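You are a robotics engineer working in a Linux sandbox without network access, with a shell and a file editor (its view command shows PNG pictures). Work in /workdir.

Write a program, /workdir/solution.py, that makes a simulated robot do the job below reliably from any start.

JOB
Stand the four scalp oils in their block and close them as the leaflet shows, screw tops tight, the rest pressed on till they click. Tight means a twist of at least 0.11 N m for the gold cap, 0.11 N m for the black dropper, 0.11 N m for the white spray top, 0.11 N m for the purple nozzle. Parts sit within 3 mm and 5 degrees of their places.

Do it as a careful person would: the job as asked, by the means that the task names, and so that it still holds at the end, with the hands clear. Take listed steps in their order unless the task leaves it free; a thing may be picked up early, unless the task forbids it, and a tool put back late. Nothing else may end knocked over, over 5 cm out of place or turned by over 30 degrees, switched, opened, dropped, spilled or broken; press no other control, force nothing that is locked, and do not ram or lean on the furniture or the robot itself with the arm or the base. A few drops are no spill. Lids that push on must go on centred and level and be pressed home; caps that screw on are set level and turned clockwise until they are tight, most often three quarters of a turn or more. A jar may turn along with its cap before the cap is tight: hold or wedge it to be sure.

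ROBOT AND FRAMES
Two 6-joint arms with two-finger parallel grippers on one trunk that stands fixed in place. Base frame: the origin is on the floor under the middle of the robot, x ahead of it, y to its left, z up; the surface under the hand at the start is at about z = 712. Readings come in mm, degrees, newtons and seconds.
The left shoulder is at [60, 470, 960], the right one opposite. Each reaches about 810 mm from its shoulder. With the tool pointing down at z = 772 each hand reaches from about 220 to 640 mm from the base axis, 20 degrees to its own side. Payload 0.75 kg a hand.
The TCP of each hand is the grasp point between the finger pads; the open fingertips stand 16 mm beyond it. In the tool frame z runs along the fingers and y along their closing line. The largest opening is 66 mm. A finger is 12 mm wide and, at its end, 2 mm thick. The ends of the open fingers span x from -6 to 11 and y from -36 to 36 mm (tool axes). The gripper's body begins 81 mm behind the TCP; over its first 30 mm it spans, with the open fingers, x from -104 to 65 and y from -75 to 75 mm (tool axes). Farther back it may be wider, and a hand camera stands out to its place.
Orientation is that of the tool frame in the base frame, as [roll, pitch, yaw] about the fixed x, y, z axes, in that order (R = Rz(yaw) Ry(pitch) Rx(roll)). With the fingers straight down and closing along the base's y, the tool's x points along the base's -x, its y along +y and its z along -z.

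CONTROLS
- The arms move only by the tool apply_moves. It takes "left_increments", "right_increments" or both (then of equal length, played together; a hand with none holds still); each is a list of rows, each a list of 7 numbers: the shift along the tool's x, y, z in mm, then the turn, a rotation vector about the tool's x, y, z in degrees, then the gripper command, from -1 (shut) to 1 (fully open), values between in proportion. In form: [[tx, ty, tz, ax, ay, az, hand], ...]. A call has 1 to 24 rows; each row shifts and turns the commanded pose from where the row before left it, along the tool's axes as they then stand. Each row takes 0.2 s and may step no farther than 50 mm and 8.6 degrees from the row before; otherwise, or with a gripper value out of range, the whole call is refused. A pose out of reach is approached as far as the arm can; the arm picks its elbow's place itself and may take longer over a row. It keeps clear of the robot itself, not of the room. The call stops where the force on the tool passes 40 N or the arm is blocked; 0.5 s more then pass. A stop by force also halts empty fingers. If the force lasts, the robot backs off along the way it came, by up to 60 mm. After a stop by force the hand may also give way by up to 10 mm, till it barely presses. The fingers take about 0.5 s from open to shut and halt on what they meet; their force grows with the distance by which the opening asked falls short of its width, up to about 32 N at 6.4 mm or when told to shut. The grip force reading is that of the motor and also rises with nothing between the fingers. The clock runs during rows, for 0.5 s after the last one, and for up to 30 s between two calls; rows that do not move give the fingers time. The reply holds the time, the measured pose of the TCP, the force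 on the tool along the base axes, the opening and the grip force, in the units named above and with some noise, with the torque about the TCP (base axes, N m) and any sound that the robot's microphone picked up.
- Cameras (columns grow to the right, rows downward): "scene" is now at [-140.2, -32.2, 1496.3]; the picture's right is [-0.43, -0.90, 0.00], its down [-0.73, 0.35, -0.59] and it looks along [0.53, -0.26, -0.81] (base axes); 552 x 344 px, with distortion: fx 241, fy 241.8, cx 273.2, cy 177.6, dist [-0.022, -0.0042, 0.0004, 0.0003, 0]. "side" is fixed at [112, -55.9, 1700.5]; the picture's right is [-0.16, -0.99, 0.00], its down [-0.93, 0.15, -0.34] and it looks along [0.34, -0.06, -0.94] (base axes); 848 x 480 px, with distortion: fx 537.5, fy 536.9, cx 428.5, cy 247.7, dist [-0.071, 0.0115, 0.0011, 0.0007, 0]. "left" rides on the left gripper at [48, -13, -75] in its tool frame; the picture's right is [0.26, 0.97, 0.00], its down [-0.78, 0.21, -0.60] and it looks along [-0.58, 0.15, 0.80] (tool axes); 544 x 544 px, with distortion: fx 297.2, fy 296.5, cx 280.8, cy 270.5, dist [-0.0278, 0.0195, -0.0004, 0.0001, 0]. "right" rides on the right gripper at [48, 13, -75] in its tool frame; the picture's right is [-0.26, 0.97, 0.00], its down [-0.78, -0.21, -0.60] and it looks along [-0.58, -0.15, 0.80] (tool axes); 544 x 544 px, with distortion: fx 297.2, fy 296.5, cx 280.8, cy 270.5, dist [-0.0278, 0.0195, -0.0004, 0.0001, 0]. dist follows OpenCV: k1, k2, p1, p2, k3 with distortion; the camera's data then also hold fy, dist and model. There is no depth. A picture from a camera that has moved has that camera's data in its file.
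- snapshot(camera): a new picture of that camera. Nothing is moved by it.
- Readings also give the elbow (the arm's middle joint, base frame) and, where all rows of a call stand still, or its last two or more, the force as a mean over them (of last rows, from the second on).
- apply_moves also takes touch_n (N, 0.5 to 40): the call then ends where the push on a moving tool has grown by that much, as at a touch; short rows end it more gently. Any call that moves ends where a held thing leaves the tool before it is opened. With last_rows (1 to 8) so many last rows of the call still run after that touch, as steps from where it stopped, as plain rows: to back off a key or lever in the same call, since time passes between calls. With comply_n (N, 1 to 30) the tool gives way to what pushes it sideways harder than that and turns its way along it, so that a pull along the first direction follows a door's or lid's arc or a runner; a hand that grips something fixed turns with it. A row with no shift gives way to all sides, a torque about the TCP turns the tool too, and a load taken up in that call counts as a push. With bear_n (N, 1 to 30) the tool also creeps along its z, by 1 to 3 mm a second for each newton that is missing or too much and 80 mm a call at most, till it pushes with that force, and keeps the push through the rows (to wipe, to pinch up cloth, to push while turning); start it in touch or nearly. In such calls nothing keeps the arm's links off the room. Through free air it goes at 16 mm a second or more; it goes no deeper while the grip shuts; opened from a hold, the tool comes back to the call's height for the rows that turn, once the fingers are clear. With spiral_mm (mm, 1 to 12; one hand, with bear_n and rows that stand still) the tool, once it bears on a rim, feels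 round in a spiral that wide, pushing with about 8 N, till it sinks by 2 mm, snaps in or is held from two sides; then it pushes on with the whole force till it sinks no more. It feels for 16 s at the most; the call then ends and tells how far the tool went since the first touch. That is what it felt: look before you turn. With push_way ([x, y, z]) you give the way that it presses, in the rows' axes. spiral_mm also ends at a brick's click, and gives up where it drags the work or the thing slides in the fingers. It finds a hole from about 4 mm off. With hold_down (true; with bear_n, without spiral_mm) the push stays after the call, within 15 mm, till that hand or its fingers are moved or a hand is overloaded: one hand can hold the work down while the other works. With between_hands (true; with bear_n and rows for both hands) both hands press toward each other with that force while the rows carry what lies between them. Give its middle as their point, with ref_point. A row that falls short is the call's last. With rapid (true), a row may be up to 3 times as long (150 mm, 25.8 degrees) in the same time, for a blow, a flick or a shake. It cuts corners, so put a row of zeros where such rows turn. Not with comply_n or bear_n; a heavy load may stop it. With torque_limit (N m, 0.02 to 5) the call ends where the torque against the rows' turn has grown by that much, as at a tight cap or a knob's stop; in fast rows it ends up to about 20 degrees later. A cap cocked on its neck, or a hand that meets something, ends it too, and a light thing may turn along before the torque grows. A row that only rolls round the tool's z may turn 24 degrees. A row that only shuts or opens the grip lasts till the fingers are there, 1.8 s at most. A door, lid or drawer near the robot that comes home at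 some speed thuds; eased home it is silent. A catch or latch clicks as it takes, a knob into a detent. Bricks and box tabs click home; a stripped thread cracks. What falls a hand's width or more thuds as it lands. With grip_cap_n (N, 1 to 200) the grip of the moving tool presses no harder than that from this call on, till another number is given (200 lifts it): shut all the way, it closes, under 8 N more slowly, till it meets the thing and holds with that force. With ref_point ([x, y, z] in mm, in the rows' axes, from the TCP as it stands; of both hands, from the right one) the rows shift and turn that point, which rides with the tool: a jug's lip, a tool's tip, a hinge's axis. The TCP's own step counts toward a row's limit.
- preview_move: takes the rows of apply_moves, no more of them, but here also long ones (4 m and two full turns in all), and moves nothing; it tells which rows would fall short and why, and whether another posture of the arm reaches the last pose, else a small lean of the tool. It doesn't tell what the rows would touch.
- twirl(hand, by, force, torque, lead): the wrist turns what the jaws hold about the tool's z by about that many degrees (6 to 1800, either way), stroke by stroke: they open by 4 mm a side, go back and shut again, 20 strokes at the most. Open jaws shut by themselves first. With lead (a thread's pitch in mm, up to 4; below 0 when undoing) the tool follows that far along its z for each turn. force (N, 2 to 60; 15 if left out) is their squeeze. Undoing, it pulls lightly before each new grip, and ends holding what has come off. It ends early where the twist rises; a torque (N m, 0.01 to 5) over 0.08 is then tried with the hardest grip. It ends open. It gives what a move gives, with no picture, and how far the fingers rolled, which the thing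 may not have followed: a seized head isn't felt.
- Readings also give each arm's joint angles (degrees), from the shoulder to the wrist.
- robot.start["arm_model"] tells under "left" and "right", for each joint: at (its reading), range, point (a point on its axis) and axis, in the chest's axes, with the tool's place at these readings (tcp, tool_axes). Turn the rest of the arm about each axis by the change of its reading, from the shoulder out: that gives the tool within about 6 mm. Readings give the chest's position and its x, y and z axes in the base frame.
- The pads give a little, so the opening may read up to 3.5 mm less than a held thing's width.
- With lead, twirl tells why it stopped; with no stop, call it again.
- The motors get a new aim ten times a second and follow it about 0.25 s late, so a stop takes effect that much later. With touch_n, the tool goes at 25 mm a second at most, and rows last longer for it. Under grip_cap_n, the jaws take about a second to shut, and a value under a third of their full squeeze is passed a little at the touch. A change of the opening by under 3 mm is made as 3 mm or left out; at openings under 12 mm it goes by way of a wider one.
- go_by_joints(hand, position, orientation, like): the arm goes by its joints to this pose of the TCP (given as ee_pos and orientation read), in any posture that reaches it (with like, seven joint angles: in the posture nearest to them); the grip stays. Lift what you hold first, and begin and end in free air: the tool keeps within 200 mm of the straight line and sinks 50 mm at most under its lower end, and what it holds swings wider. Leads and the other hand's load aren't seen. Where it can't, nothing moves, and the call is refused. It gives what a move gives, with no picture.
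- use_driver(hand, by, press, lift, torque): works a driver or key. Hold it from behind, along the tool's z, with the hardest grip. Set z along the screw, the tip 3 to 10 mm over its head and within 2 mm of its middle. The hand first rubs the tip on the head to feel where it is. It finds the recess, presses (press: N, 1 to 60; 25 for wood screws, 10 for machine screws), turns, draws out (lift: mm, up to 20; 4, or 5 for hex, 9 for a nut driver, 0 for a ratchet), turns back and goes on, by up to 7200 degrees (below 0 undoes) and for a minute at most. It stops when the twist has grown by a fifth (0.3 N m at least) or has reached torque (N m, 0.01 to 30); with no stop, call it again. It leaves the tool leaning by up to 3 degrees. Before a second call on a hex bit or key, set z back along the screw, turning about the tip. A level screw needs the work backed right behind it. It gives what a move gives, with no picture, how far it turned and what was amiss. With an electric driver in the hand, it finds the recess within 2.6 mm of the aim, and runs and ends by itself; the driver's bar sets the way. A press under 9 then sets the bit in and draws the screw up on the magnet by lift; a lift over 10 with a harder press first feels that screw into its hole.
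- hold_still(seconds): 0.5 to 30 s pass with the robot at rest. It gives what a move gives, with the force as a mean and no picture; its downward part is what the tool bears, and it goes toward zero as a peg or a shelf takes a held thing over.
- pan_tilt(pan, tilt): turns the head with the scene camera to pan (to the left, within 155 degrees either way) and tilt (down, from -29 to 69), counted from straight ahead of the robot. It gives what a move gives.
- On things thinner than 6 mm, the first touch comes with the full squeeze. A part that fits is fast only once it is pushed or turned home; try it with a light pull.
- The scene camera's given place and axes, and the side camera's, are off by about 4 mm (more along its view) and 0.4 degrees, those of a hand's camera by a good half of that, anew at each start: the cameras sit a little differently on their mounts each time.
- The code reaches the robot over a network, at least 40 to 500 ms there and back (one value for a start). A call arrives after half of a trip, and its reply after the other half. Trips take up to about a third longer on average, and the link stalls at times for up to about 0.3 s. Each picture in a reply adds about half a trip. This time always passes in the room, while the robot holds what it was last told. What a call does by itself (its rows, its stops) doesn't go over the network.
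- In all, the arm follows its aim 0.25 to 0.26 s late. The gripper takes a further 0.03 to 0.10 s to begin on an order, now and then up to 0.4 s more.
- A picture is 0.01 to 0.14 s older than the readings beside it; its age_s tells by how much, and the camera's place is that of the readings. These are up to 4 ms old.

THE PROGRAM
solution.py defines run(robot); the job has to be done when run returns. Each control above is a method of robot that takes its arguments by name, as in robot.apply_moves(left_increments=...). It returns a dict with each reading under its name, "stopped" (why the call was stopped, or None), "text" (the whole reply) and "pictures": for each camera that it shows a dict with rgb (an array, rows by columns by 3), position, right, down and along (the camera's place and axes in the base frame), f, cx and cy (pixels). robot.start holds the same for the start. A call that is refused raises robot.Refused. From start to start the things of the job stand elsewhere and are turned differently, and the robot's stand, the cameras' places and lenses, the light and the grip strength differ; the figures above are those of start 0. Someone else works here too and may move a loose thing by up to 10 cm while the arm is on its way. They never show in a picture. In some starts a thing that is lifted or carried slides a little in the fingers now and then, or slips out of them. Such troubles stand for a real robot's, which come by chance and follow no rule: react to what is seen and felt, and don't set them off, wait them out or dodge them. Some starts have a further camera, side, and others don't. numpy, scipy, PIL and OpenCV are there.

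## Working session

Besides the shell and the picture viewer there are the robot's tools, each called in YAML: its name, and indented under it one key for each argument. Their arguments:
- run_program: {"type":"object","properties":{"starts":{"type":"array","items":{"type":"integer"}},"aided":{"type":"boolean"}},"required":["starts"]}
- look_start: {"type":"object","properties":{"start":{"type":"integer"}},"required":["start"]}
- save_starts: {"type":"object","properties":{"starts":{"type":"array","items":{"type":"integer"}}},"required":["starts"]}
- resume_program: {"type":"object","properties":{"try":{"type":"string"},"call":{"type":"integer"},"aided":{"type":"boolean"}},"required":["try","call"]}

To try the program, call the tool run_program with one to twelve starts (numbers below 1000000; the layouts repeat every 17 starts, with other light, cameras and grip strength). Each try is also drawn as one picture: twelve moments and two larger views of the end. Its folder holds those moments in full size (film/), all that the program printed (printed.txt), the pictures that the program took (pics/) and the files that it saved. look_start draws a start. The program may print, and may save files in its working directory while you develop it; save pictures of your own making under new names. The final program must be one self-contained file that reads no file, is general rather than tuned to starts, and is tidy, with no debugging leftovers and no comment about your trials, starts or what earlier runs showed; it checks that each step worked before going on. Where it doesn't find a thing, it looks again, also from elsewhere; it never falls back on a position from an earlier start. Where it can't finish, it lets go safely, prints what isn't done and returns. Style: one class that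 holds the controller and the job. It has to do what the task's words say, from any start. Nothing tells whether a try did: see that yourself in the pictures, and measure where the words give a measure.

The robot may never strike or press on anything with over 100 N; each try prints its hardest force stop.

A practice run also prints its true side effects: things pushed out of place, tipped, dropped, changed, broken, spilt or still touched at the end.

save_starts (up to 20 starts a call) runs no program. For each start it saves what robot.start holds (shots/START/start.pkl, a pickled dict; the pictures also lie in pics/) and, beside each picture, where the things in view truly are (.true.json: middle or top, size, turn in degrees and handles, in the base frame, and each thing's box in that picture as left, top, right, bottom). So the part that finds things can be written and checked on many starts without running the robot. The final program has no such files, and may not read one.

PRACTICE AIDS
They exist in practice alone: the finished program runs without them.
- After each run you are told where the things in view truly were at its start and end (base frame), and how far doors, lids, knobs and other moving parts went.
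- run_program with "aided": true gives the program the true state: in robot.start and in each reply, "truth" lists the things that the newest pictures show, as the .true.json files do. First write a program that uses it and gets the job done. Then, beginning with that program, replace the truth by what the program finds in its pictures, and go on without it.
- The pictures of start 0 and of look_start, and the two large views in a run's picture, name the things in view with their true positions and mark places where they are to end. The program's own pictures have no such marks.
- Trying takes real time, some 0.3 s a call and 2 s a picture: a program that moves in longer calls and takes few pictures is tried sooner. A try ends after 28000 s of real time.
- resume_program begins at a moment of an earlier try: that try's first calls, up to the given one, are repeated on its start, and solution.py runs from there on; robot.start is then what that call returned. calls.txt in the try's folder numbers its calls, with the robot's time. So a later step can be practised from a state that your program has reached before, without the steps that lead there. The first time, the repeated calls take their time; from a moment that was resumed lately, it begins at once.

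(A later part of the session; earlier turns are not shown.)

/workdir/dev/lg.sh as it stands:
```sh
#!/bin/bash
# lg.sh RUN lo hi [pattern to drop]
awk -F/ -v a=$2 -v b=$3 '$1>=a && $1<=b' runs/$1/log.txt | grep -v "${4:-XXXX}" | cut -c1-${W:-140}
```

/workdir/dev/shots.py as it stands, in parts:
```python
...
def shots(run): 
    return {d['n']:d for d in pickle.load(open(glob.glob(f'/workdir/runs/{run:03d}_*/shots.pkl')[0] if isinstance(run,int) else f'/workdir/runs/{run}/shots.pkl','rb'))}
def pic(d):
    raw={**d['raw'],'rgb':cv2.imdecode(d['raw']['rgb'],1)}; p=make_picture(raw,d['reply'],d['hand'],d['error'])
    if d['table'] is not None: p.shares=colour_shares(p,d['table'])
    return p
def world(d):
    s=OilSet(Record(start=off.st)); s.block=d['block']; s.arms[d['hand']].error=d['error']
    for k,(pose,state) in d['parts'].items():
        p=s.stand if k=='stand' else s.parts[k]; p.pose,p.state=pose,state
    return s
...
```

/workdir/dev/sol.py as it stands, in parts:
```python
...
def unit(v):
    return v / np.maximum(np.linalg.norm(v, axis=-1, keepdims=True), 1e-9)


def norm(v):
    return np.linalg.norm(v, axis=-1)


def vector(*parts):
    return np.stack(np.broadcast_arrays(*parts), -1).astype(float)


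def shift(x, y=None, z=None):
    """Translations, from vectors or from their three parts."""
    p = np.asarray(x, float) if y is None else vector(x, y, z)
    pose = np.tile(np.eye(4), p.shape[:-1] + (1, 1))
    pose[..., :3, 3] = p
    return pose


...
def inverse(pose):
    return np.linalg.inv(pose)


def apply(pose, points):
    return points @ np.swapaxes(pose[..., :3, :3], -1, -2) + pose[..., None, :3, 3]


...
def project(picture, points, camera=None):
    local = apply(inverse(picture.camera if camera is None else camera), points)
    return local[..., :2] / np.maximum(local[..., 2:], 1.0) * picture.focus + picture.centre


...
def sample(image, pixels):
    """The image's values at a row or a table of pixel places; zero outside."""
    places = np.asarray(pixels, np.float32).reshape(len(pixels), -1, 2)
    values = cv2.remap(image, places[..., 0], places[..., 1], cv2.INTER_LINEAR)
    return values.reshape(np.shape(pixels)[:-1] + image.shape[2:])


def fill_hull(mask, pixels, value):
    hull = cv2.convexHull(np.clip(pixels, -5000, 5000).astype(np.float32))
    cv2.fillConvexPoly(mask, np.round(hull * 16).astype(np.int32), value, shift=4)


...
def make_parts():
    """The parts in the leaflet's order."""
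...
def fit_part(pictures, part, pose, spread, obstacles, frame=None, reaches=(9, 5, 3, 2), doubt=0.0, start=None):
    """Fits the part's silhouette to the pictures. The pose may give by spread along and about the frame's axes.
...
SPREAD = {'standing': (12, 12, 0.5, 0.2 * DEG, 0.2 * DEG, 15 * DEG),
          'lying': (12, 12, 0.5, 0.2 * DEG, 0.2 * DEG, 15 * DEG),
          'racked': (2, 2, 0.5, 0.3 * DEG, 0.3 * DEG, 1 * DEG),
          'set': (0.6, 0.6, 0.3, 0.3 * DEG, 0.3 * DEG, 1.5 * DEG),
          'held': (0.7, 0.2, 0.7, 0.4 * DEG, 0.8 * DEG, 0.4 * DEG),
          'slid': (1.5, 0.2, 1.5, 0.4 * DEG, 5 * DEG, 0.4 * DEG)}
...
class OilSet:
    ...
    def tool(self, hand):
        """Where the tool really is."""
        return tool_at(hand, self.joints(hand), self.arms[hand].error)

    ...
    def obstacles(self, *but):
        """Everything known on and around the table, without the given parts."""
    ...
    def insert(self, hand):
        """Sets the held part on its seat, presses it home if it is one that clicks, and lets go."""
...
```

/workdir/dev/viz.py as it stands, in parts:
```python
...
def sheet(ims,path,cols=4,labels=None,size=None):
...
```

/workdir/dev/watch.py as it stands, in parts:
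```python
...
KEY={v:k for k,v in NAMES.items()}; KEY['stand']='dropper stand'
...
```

View /workdir/tmp/a.png

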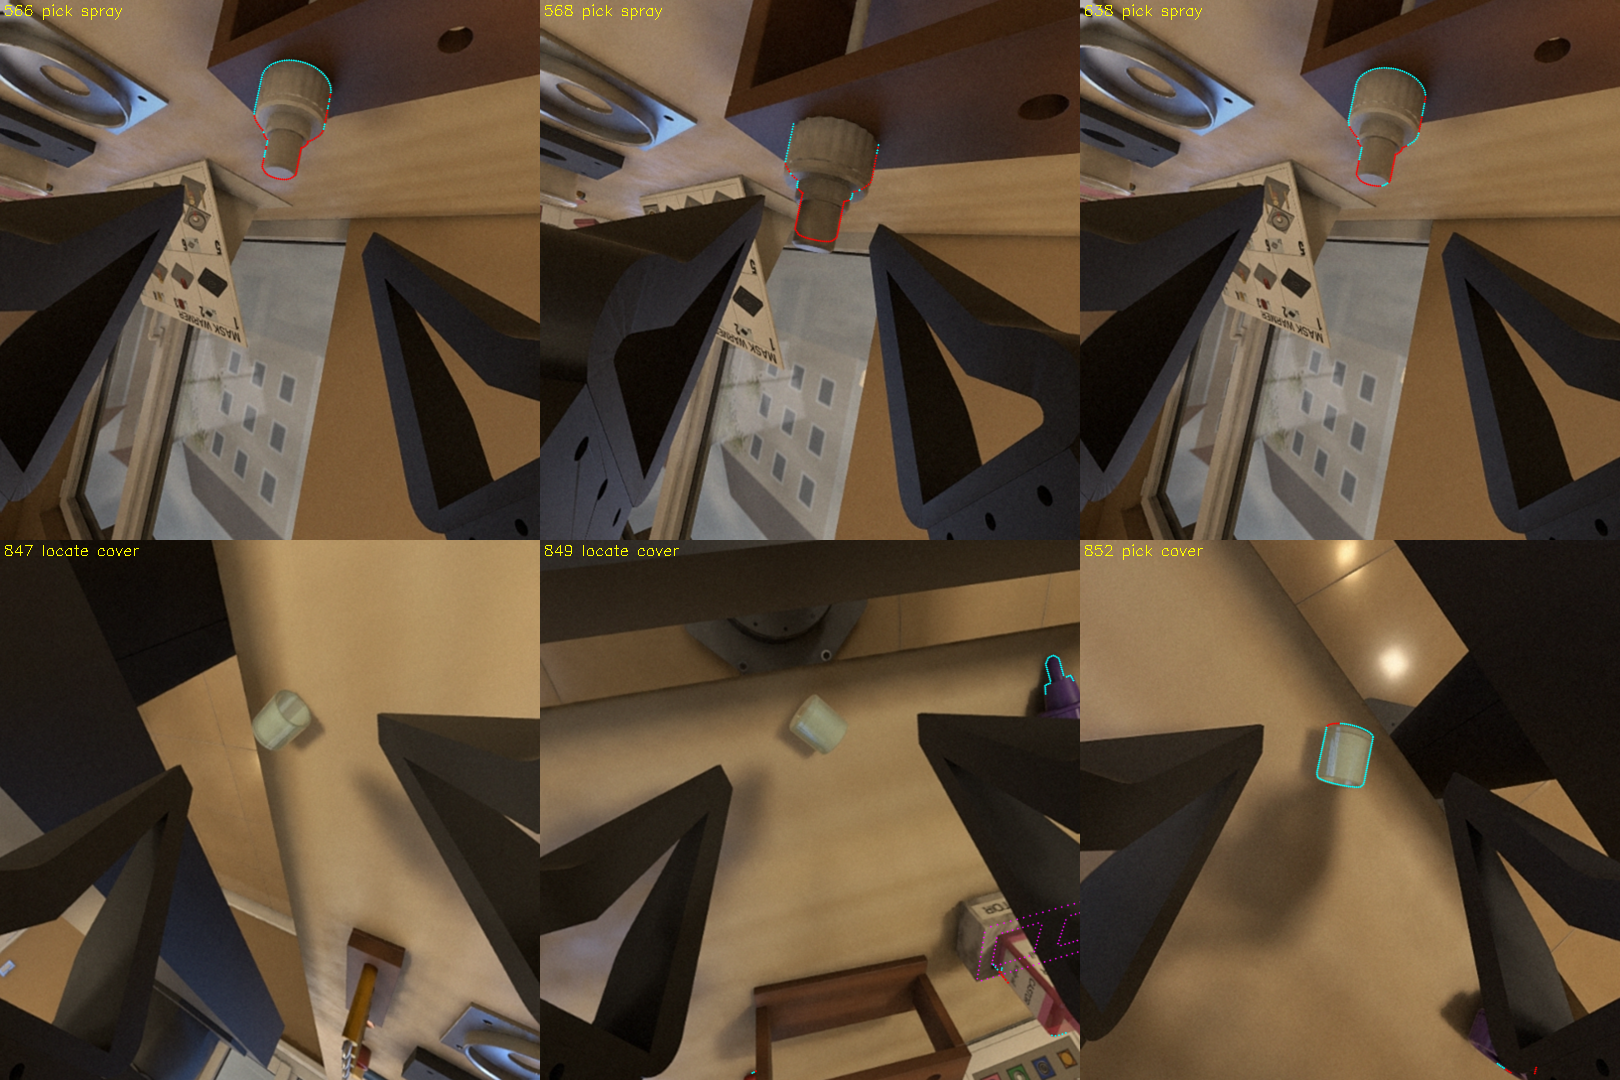

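```bash
cd /workdir; cat > tmp/t31.py <<'E'
import sys; sys.path.insert(0,'/workdir/dev')
from shots import *
def crops(run,ns):
    S=shots(run); ims=[];L=[]
    for n in ns:
        d=S[n]; p=pic(d); s=world(d); t=d['seen'].get('clear spray cover')
        if not t: continue
        blk=[x['seen']['marble bottle block'] for x in S.values() if 'marble bottle block' in x['seen']][-1]
        W=s.block@inverse(shift(*blk['centre'][:2],746)); c=apply(W,np.array([t['centre']]))
        u=project(p,c)[0]; r=int(24*297/norm(c[0]-p.camera[:3,3]))
        if not (r<u[0]<544-r and r<u[1]<544-r) or r<20: continue
        im=cv2.getRectSubPix(p.rgb,(2*r,2*r),tuple(map(float,u))); im=cv2.resize(im,(260,260),interpolation=cv2.INTER_CUBIC).astype(float)
        im=np.clip((im-im.mean())*1.8+130,0,255).astype(np.uint8)
        ims.append(im); L.append('%d t%.0f'%(n,t['tilt']))
    return ims,L
S=shots('027_start43'); ns=[n for n in S if 790<n<865 or 922<n<948 or 1011<n<1037 or 1104<n<1127]
ims,L=crops('027_start43',ns); print(len(ims))
i2,L2=crops('027_start43',[n for n,d in S.items() if d['stage']=='locate cover' and n<400])
i3,L3=crops('027_start41',[n for n,d in shots('027_start41').items() if d['stage']=='locate cover'])
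viz.sheet((ims[:20]+i2+i3),'/workdir/tmp/a.png',6,L[:20]+L2+L3,size=260)
E
python3 tmp/t31.py
```

```text
30
```

View /workdir/tmp/a.png

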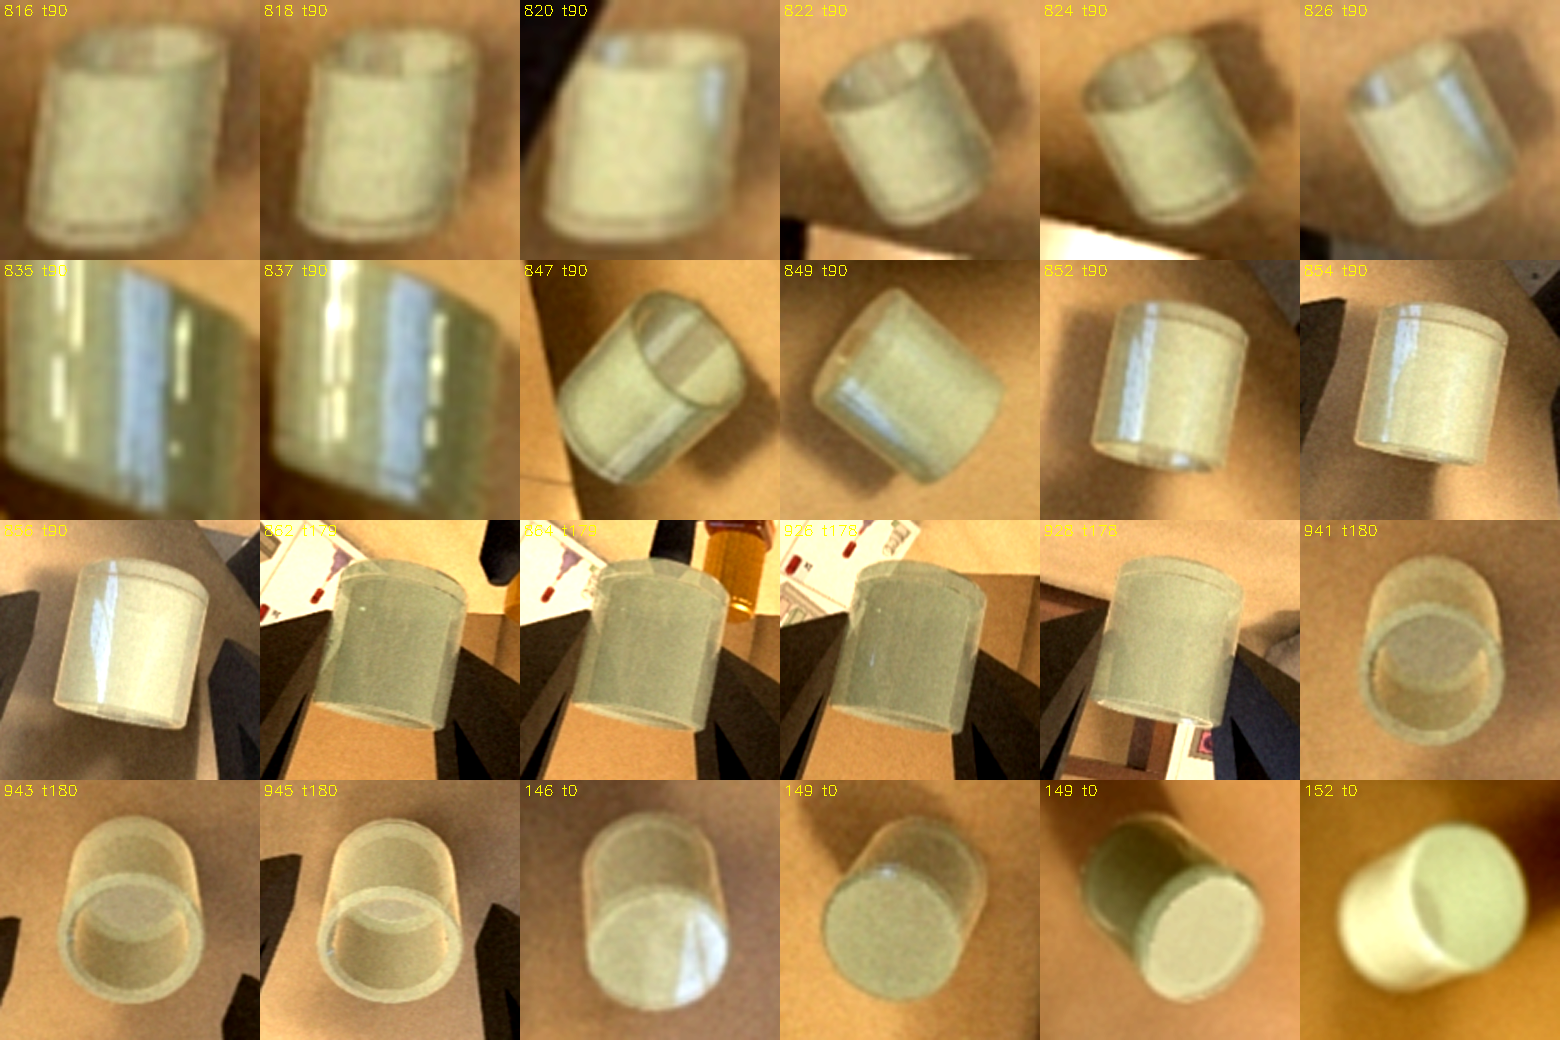

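```bash
cd /workdir; cat > tmp/t32.py <<'E'
import sys; sys.path.insert(0,'/workdir/dev')
from shots import *
part=make_parts()['cover']
def feat(p,pose):
    angles=np.arange(12)*30*DEG; circle=vector(np.cos(angles),np.sin(angles),0); R=part.pieces[0].radius; out_=[]
    for z,out in ((part.low,-1),(part.high,1)):
        pts=apply(pose,np.r_[circle*R*0.6,circle*(R-1.2)]+z*UP); eye=p.camera[:3,3]
        f=unit(eye-pts[0])@pose[:3,2]*out
        if f<0.35 or sample(p.clear,project(p,pts)).min()<.9: continue
        rgb=sample(cv2.GaussianBlur(p.rgb.astype(np.float32),(0,0),1.2),project(p,pts))+10; g=np.log(rgb[:,1]/rgb[:,0])
        out_.append((out,round(f,2),round(norm(eye-pts[0])),round(np.percentile(g[:12],15)-np.median(g[12:]),3),round(np.ptp(g[:12]),3)))
    return out_
for r in sorted(glob.glob('/workdir/runs/02[0-7]_*/shots.pkl')):
    run=r.split('/')[-2]; S=shots(run); K=sorted(S); res=[]
    for i,n in enumerate(K):
        d=S[n]
        if d['stage'] not in('locate cover','pick cover'): continue
        pose=next((S[m]['parts']['cover'][0] for m in K[i:] if S[m]['parts']['cover'][0] is not None),None)
        if pose is None: continue
        p=pic(d); f=fit_part([p],part,pose,SPREAD['standing'],[],reaches=(5,3,2))
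        if f.support<.7: continue
        t=d['seen'].get('clear spray cover')
        for x in feat(p,f.pose): res.append('%d t%.0f %s'%(n,t['tilt'] if t else -1,tuple(map(float,x))))
    print(run,*res,sep='\n   ')
E
python3 tmp/t32.py | head -90
```

```text
022_start5
   146 t0 (1.0, 0.84, 159.0, 0.009999999776482582, 0.01899999938905239)
   149 t0 (1.0, 0.78, 157.0, 0.019999999552965164, 0.010999999940395355)
023_start5
024_start5
025_start5
   2942 t0 (1.0, 0.9, 126.0, 0.0, 0.02199999988079071)
026_start5
   949 t0 (1.0, 0.91, 129.0, 0.0020000000949949026, 0.01600000075995922)
027_start34
   157 t0 (1.0, 0.7, 181.0, 0.024000000208616257, 0.007000000216066837)
   160 t0 (1.0, 0.82, 162.0, 0.01600000075995922, 0.008999999612569809)
   1227 t0 (1.0, 0.69, 140.0, 0.024000000208616257, 0.008999999612569809)
   1229 t0 (1.0, 0.59, 107.0, 0.028999999165534973, 0.017999999225139618)
   1231 t0 (1.0, 0.45, 97.0, 0.03400000184774399, 0.026000000536441803)
027_start41
   149 t0 (1.0, 0.75, 211.0, 0.027000000700354576, 0.00800000037997961)
   152 t0 (1.0, 0.81, 165.0, 0.024000000208616257, 0.014999999664723873)
   635 t0 (1.0, 0.48, 127.0, 0.028999999165534973, 0.03099999949336052)
   646 t0 (1.0, 0.48, 128.0, 0.03099999949336052, 0.028999999165534973)
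   658 t0 (1.0, 0.66, 134.0, 0.02500000037252903, 0.012000000104308128)
   660 t0 (1.0, 0.51, 102.0, 0.023000000044703484, 0.026000000536441803)
   662 t0 (1.0, 0.39, 94.0, 0.017999999225139618, 0.03700000047683716)
027_start43
   146 t0 (1.0, 0.77, 170.0, 0.008999999612569809, 0.08100000023841858)
   149 t0 (1.0, 0.85, 170.0, 0.01600000075995922, 0.024000000208616257)
   162 t0 (1.0, 0.82, 142.0, 0.003000000026077032, 0.03700000047683716)
   164 t0 (1.0, 0.72, 109.0, 0.019999999552965164, 0.029999999329447746)
   166 t0 (1.0, 0.6, 94.0, 0.02500000037252903, 0.017000000923871994)
   847 t90 (1.0, 0.57, 172.0, 0.02199999988079071, 0.057999998331069946)
   941 t180 (1.0, 0.91, 147.0, -0.06199999898672104, 0.10100000351667404)
   943 t180 (1.0, 0.86, 104.0, -0.05400000140070915, 0.08699999749660492)
   945 t180 (1.0, 0.78, 88.0, -0.05999999865889549, 0.10100000351667404)
   1026 t180 (1.0, 0.9, 140.0, -0.06199999898672104, 0.08500000089406967)
   1028 t180 (1.0, 0.84, 104.0, -0.061000000685453415, 0.10400000214576721)
   1030 t180 (1.0, 0.78, 88.0, -0.05700000002980232, 0.09300000220537186)
   1120 t180 (1.0, 0.9, 143.0, -0.057999998331069946, 0.09799999743700027)
   1122 t180 (1.0, 0.85, 106.0, -0.06400000303983688, 0.10700000077486038)
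   1212 t180 (1.0, 0.91, 141.0, -0.07500000298023224, 0.1120000034570694)
   1214 t180 (1.0, 0.84, 103.0, -0.06499999761581421, 0.08299999684095383)
   1216 t180 (1.0, 0.78, 87.0, -0.057999998331069946, 0.10300000011920929)
```

```bash
cd /workdir; sed -i 's/out_.append.*/out_.append((out,f,np.percentile(g[:12],65)-g[:12].min()))/; s/tuple(map(float,x))/"%d %.2f %.3f"%x/; s/sep=.*)/sep=" | ")/' tmp/t32.py; python3 tmp/t32.py; cat > tmp/t33.py <<'E'
import sys; sys.path.insert(0,'/workdir/dev')
from shots import *
def own_colours(picture, part, pose):
    mask=np.zeros(picture.clear.shape,np.uint8)
    for solid in part.shown: fill_hull(mask,project(picture,apply(pose,solid.points)),1)
    inside=cv2.erode(mask,np.ones((7,7)))*picture.clear>0
    around=(cv2.dilate(mask,np.ones((31,31)))-cv2.dilate(mask,np.ones((7,7))))*picture.clear>0
    cells=np.clip((picture.lab+[0,60,60])/[3,3,3],0,39).astype(int)
    counts=[ndimage.gaussian_filter(np.histogramdd(cells[m],(40,)*3,[(0,40)]*3)[0],(1.3,.7,.7))/(m.sum()+1) for m in (inside,around)]
    return np.float32(counts[0]/(counts[0]+counts[1]+1e-4))[tuple(np.moveaxis(cells,-1,0))]
import sol,watch,probe
rows=[]
for run in ('027_start43','027_start41','027_start34'):
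    S=shots(run); blk=[x['seen']['marble bottle block'] for x in S.values() if 'marble bottle block' in x['seen']][-1]
    for n,d in S.items():
        if not d['stage'].startswith('pick') or d['load']: continue
        k=d['stage'][5:]; s=world(d); part=s.parts[k]; t=d['seen'].get(KEY[k])
        if not t or part.pose is None: continue
        W=s.block@inverse(shift(*blk['centre'][:2],746)); c=apply(W,np.array([t['centre']]))[0]; p=pic(d); obs=s.obstacles(part)
        mid=np.array([0,0,(part.low+part.high)/2,1]); true=shift(c-(part.pose@mid)[:3])@part.pose
        if norm(c-(part.pose@mid)[:3])>10: continue
        out=[]
        for name,pose in (('t',true),('far',shift(0,30,0)@true)):
            for doubt,reach in ((0,(14,7,3,2)),(.5,(7,3,2))):
                f=fit_part([p],part,pose,SPREAD[part.state],obs,reaches=reach,doubt=doubt); out.append((f.support,norm((f.pose-pose)@mid)))
            g=fit_part.__globals__; old=g['likeness']; g['likeness']=lambda pp,q:(own_colours(pp,q,pose)+old(pp,q))/2 if 0 else np.maximum(own_colours(pp,q,pose),0)
            f=fit_part([p],part,pose,SPREAD[part.state],obs,reaches=(7,3,2)); g['likeness']=old; out.append((f.support,norm((f.pose-pose)@mid)))
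        rows.append(out)
        if min(o[0] for o in out[:3])<.8 or max(o[1] for o in out[:3])>2.5 or max(o[0] for o in out[3:])>.45: print(run[-2:],n,k,part.state,' '.join('%.2f/%.1f'%o for o in out))
R=np.array(rows); print(len(R),np.percentile(R[...,0],[5,50,95],axis=0).round(2),np.percentile(R[...,1],[50,90],axis=0).round(2))
E
python3 tmp/t33.py
```

```text
022_start5 | 146 t0 1 0.84 0.015 | 149 t0 1 0.78 0.007
023_start5
024_start5
025_start5 | 2942 t0 1 0.90 0.009
026_start5 | 949 t0 1 0.91 0.012
027_start34 | 157 t0 1 0.70 0.005 | 160 t0 1 0.82 0.006 | 1227 t0 1 0.69 0.006 | 1229 t0 1 0.59 0.015 | 1231 t0 1 0.45 0.022
027_start41 | 149 t0 1 0.75 0.006 | 152 t0 1 0.81 0.013 | 635 t0 1 0.48 0.022 | 646 t0 1 0.48 0.021 | 658 t0 1 0.66 0.007 | 660 t0 1 0.51 0.019 | 662 t0 1 0.39 0.030
027_start43 | 146 t0 1 0.77 0.034 | 149 t0 1 0.85 0.021 | 162 t0 1 0.82 0.029 | 164 t0 1 0.72 0.014 | 166 t0 1 0.60 0.005 | 847 t90 1 0.57 0.044 | 941 t180 1 0.91 0.071 | 943 t180 1 0.86 0.064 | 945 t180 1 0.78 0.071 | 1026 t180 1 0.90 0.059 | 1028 t180 1 0.84 0.081 | 1030 t180 1 0.78 0.063 | 1120 t180 1 0.90 0.064 | 1122 t180 1 0.85 0.081 | 1212 t180 1 0.91 0.079 | 1214 t180 1 0.84 0.060 | 1216 t180 1 0.78 0.067
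43 190 brown standing 0.75/0.6 0.92/0.6 1.22/0.6 0.02/5.7 0.19/0.4 0.19/9.0
43 229 blue standing 0.73/0.4 1.06/0.4 1.05/0.5 0.00/4.4 0.15/0.4 0.01/1.1
43 354 plug racked 0.59/0.4 0.89/0.5 0.96/0.6 0.00/0.0 0.19/0.3 0.11/0.7
43 566 spray racked 0.62/3.2 1.00/1.1 1.32/1.0 0.07/5.7 0.15/0.5 0.04/0.8
43 568 spray racked 0.62/3.1 0.84/1.6 1.17/1.0 0.02/4.9 0.15/0.2 0.04/1.3
43 638 spray racked 0.53/2.0 1.03/1.3 1.29/1.2 0.04/2.1 0.16/0.3 0.05/0.9
43 708 spray racked 0.79/1.3 1.03/1.2 1.26/1.1 0.04/4.7 0.16/0.5 0.03/0.5
43 710 spray racked 0.60/1.2 0.93/1.2 1.11/1.1 0.04/8.7 0.16/0.3 0.03/0.6
41 167 gold lying 0.77/1.1 0.92/1.2 0.92/1.2 0.00/0.0 0.12/0.5 0.04/2.2
41 169 gold lying 0.85/3.9 0.79/1.1 1.06/1.5 0.50/16.8 0.15/0.9 0.09/3.4
41 190 brown standing 0.79/0.7 1.00/0.7 1.10/0.8 0.08/9.0 0.12/0.2 0.00/1.4
41 224 blue standing 0.77/0.6 1.09/0.6 1.20/0.6 0.01/20.1 0.22/0.8 0.32/0.8
41 228 blue standing 0.71/1.0 0.94/0.9 1.18/0.8 0.02/5.1 0.12/0.1 0.04/0.2
41 394 gold lying 0.71/0.5 0.75/0.4 0.95/0.6 0.01/3.5 0.08/0.6 0.00/1.6
41 560 spray racked 1.16/0.8 1.23/0.8 1.32/0.8 1.11/29.2 0.25/1.6 0.21/9.6
41 662 cover standing 1.31/1.1 1.28/1.2 0.79/1.4 0.21/6.6 0.08/1.4 0.10/7.0
41 709 nozzle lying 0.57/1.1 0.76/1.1 0.94/1.1 0.18/3.6 0.12/1.1 0.03/0.8
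41 711 nozzle lying 0.41/0.8 0.60/1.2 0.79/1.2 0.10/8.8 0.09/1.4 0.02/0.7
41 790 tip lying 0.46/1.0 0.70/0.9 0.84/1.0 0.00/0.0 0.00/0.0 0.00/0.0
34 248 pink standing 0.79/1.9 1.01/1.9 1.03/1.8 0.14/21.4 0.24/1.2 0.18/7.3
34 742 plug standing 0.81/0.8 0.96/0.7 0.64/0.7 0.00/0.0 0.12/1.3 0.06/4.1
34 744 plug standing 0.67/0.5 0.77/0.4 0.73/0.5 0.02/7.9 0.14/0.2 0.04/3.0
34 746 plug standing 0.48/0.9 0.64/0.9 0.52/0.6 0.00/0.0 0.11/0.2 0.01/3.6
34 1276 nozzle lying 0.99/0.9 1.00/0.9 1.00/0.9 1.02/30.3 0.18/1.2 0.04/1.4
138 [[0.61 0.82 0.86 0.   0.08 0.01]
 [1.12 1.18 1.2  0.04 0.16 0.07]
 [1.43 1.43 1.43 0.31 0.32 0.31]] [[ 0.79  0.79  0.79  4.6   0.6   1.66]
 [ 1.37  1.35  1.29 10.73  1.46  3.93]]
```

```bash
cd /workdir; grep -a "== state\|FAILED" runs/027_start34/log.txt | cut -c1-100 | head -40; n=$(grep -a "plan gold" runs/027_start34/log.txt | tail -1 | cut -d/ -f1); dev/lg.sh 027_start34 $n $((n+105)) "off \|loosen" | head -70
```

```text
43/106 == state survey
171/396 == state survey
244/518 == state fetch
267/551 == state brown
312/613 == state blue
407/710 FAILED Failed('the blue bottle would not go on') ['mount', 'mount', 'transfer', 'insert', 'i
419/725 == state blue
431/740 FAILED Failed('the blue bottle left the fingers') ['mount', 'mount', 'transfer', 'pick', 'pi
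434/744 == state survey
498/844 == state blue
530/884 FAILED Failed('the blue bottle did not go all the way down') ['mount', 'mount', 'transfer', 
543/901 == state blue
610/976 == state green
671/1049 == state pink
718/1103 == state plug
785/1190 == state gold
969/1438 == state dropper
1086/1610 == state spray
1225/1808 == state cover
1270/1862 == state nozzle
1378/2026 == state tip
806/1222 plan gold left lean 60 w 25 set [545.  94. 791.] cost 5.8 0.1s
810/1233   refit s1.09 v1.00 [ 3.3  2.7 -0.1] err [-0.7 -0.4 -0.7] tilt 90/89 dyaw -0
812/1235   refit s1.18 v1.00 [-0.   0.1  0.3] err [-0.7 -0.3 -0.4] tilt 90/89 dyaw 0
814/1237   refit s1.00 v0.90 [-0.   0.1  0.3] err [-0.7 -0.2 -0.3] tilt 90/89 dyaw -0
817/1242 picked gap 24.1 27.0
819/1248   load s0.59 [-0.1 -1.5  0.2] err [-0.  -1.7 -1. ] tilt 1/2 
821/1250   load s0.84 [ 0.3 -3.   0.8] err [ 0.3  0.2 -0.3] tilt 1/1 
823/1253   load s0.78 [ 0.4 -3.1  1. ] err [-0.1 -0.3 -0.2] tilt 1/1 
824/1253   load s0.80 [ 0.4 -3.2  1.2] err [-0.1 -0.1 -0.1] tilt 1/1 
824/1253   seat gold [ 0.7 -1.2 -0.7]
830/1260   load s0.74 [ 0.4 -3.1  1.3] err [ 0.2 -0.1  0.3] tilt 0/0 
830/1260   seat gold [ 0.7 -1.1 -0.5]
836/1267     sink False 15.8:[ 1.2 -1.3 18.5]
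838/1268   load s0.79 [ 0.8 -3.   3.6] err [-0.4  0.5  0.2] tilt 2/0 
838/1268   seat gold [ 0.5 -0.8 -0.3]
845/1275     sink False 15.8:[ 2.2 -1.  18.3]
847/1276   load s0.83 [ 0.8 -3.2  3.1] err [-0.4  0.6 -0.2] tilt 1/3 
847/1276   seat gold [ 0.7 -1.1 -0.5]
852/1281     sink False 15.8:[ 0.8 -0.8 18.2]
854/1282   load s0.74 [ 0.9 -3.   4.1] err [ 0.1  0.2 -0.9] tilt 1/2 
854/1282   seat gold [ 0.7 -1.2 -0.7]
860/1288     sink True 15.8:[ 0.2  0.1 15.5] 13.5:[ 0.4  0.  12.2]
862/1289   load s0.83 [ 0.9 -3.1  3.7] err [-0.2 -0.2 -0.4] tilt 0/3 
862/1289   seat gold [ 0.8 -1.2 -0.7]
865/1293     sink False 6.8:[ 2.1 -0.2  8.3]
867/1294   load s0.82 [ 0.8 -3.1  3.3] err [-0.6 -0.3 -0.5] tilt 0/2 
867/1294   seat gold [ 0.7 -1.2 -0.5]
874/1301     sink False 6.8:[1.5 0.3 9.8]
876/1302   load s0.82 [ 0.8 -3.2  3.2] err [-0.1 -0.2  0.1] tilt 0/2 
876/1302   seat gold [ 0.4 -0.6 -0.2]
881/1307     sink False 6.8:[ 2.6 -1.1  9.1]
883/1308   load s0.81 [ 0.8 -3.2  3. ] err [ 0.   0.2 -0.3] tilt 0/2 
883/1308   seat gold [ 0.4 -0.7 -0.2]
887/1313     sink False 6.8:[ 3.  -0.4  8.7]
889/1314   load s0.84 [ 0.7 -3.2  2.7] err [-0.2  0.3  0. ] tilt 0/2 
889/1314   seat gold [ 0.4 -0.5  0. ]
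897/1322     sink False 6.8:[ 2.8 -0.9  7.7] 4.5:[ 2.9 -1.1  7.3]
900/1323   load s0.80 [ 0.8 -3.2  2.9] err [-0.1 -0.4 -0.1] tilt 0/1 
900/1323   seat gold [ 0.4 -0.6 -0. ]
906/1330     sink True 6.8:[0.3 0.2 7.7] 4.5:[-0.2  0.3  4.1]
908/1331     sink False 0.5:[0.5 0.1 0.6] -2.0:[ 0.7 -0.4  0.6]
909/1331   load s0.75 [ 0.8 -2.6  5.9] err [ 0.2 -0.4 -0.9] tilt 3/2 
```

```bash
cd /workdir; W=200 dev/lg.sh 027_start43 159 183; grep -a -n "" runs/027_start43/calls.txt | sed -n 168,174p | cut -c1-200;  W=200 dev/lg.sh 027_start34 419 434; grep -ah heard runs/*/log.txt | sed 's/.*heard/heard/' | cut -c1-50 | sort | uniq -c
```

```text
159/339   sight tip 2 lyi [ 597. -176.] 1.18 2.0 | sta [ 596. -179.] 0.54 1.4
159/339 located tip lying err [ 0.3  0.6 -0.6] tilt 90/89 dyaw 0
159/339 == state fetch
159/339 plan cover left lean 15 w 24 standing [338.  -9. 712.] cost 8.3 1.1s
162/349   refit s0.80 v1.00 [ 0.   0.3 -0.1] err [0.5 0.1 0.8] tilt 0/0 
164/351   refit s0.88 v1.00 [-0.2 -0.1  0.1] err [ 0.3 -0.   0.9] tilt 0/0 
166/352   refit s0.85 v1.00 [0.  0.2 0.2] err [0.7 0.1 0.7] tilt 0/0 
169/356 picked gap 22.4 10.6
170/356   ! apply_moves  stopped in row 14 (left hand): the held thing left the tool; the commanded pose is now the
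170/360 FAILED Failed('the left arm was stopped in row 14 (left hand): the held thing left the tool; the commanded pose is now the measured one') ['fetch_early', 'fetch_early', 'transfer', 'put_down',
170/360 MAKE SAFE NoneType: None
173/362   load s0.21 [0.2 0.1 0. ] err [107.7  44.7  77.7] tilt 0/90 dyaw -73
175/366   load s0.15 [ 0.3  0.2 -0. ] err [107.7  43.5  30.4] tilt 0/90 dyaw -136
179/370     sink True 1.5:[ 0.4 -0.   1.5] -1.0:[ 0.6  0.  -1.7] -3.5:[ 0.6  0.2 -3.9]
183/375 == state brown
183/375 plan brown left lean 15 w 27 set [448. 287. 720.] cost 4.2 0.1s
168:168 354.8 s apply_moves
169:169 356.5 s apply_moves
170:170 359.9 s apply_moves
171:171 360.7 s go_by_joints
172:172 362.4 s apply_moves
173:173 362.5 s snapshot
174:174 365.6 s apply_moves
419/725 == state blue
419/725 plan blue left lean 40 w 34 set [547.  32. 720.] cost 6.2 0.1s
420/727     off left 0.7 [-1.8 -2.3  2. ] [-13.  51.  63. -42.  62. 102.]
421/727   refit s1.04 v0.87 [ 0.3 -1.4 -0.7] err [ 0.2 -0.4 -0.7] tilt 0/0 
423/729   refit s1.24 v0.97 [ 0.1 -0.4 -0.4] err [ 0.3 -0.9 -1.1] tilt 0/0 
425/732   refit s1.25 v0.96 [0.  0.  0.4] err [ 0.3 -0.8 -0.7] tilt 0/0 
431/737   ! apply_moves  stopped in row 6 (left hand): the held thing left the tool; the commanded pose is now the 
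431/740 FAILED Failed('the blue bottle left the fingers') ['mount', 'mount', 'transfer', 'pick', 'pick', 'slide', 'slide', 'move', 'play', 'play', 'lose']
431/740 MAKE SAFE NoneType: None
434/744 == state survey
     11 heard: snap'] 
      1 heard: thud'] 
```

```bash
cd /workdir; grep -a -B3 -A4 "thud" runs/*/log.txt | cut -c1-170; grep -a "located cover\|located blue" runs/027_start43/log.txt runs/027_start34/log.txt; cat > tmp/t34.py <<'E'
import sys; sys.path.insert(0,'/workdir/dev')
from shots import *
S=shots('027_start43')
for n in (166,173,175):
    d=S[n]; print(n,pic(d).tool[:3,3].round(),d['seen'].get('clear spray cover',{}).get('centre'))
E
python3 tmp/t34.py; cat runs/027_start43/printed.txt | head
```

```text
runs/025_start5/log.txt-2684/3571     sink True 74.3:[ 7.1  0.1 65.2] 72.0:[ 7.5  0.3 65.1] 69.5:[ 7.2 -0.4 63.4]
runs/025_start5/log.txt-2687/3575 FAILED Failed('the white spray top left the fingers') ['mount', 'mount', 'transfer', 'insert', 'set_on', 'set_on', 'poise', 'settle', 'm
runs/025_start5/log.txt-2687/3575 MAKE SAFE NoneType: None
runs/025_start5/log.txt:2688/3575   ! apply_moves ['heard: thud'] 
runs/025_start5/log.txt-2689/3578 == state survey
runs/025_start5/log.txt-2745/3662 clutter 11193 bare 347
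runs/025_start5/log.txt-2745/3662   sight spray 9 lyi [556.  56.] 0.40 2.0 | lyi [708. 126.] 0.26 3.0 | set [447.  64.] 0.03 1.3
runs/025_start5/log.txt-2751/3678   sight spray 2 lyi [709. 109.] 0.29 1.0 | lyi [706. 112.] 0.26 1.0 | lyi [554.  52.] 0.20 2.0
runs/027_start43/log.txt:115/222 located blue standing err [ 0.3 -0.2 -0.1] tilt 0/0 
runs/027_start43/log.txt:149/312 located cover standing err [ 0.5 -0.2  0.9] tilt 0/0 
runs/027_start43/log.txt:849/1286 located cover lying err [-0.3 -0.2 -0.2] tilt 90/90 dyaw 180
runs/027_start34/log.txt:123/253 located blue standing err [ 0.4  0.6 -0.4] tilt 0/0 
runs/027_start34/log.txt:160/364 located cover standing err [-0.5  0.3  1. ] tilt 0/0 
runs/027_start34/log.txt:498/844 located blue standing err [ 0.2  0.7 -0.4] tilt 0/0 
166 [525.  88. 734.] [522.0, 87.0, 724.0]
173 [338.  -7. 814.] [228.0, -53.0, 724.0]
175 [339.  -9. 767.] [228.0, -53.0, 724.0]
360 s: the left arm was stopped in row 14 (left hand): the held thing left the tool; the commanded pose is now the measured one
877 s: the white spray top is not where it was
983 s: the white spray top is not where it was
1207 s: the clear spray cover is not where it was
1356 s: the clear spray cover would not go on
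1437 s: the clear spray cover would not go on
1518 s: the clear spray cover would not go on
1596 s: the clear spray cover would not go on
1668 s: the clear spray cover would not go on
Stopped: a step failed too often
```

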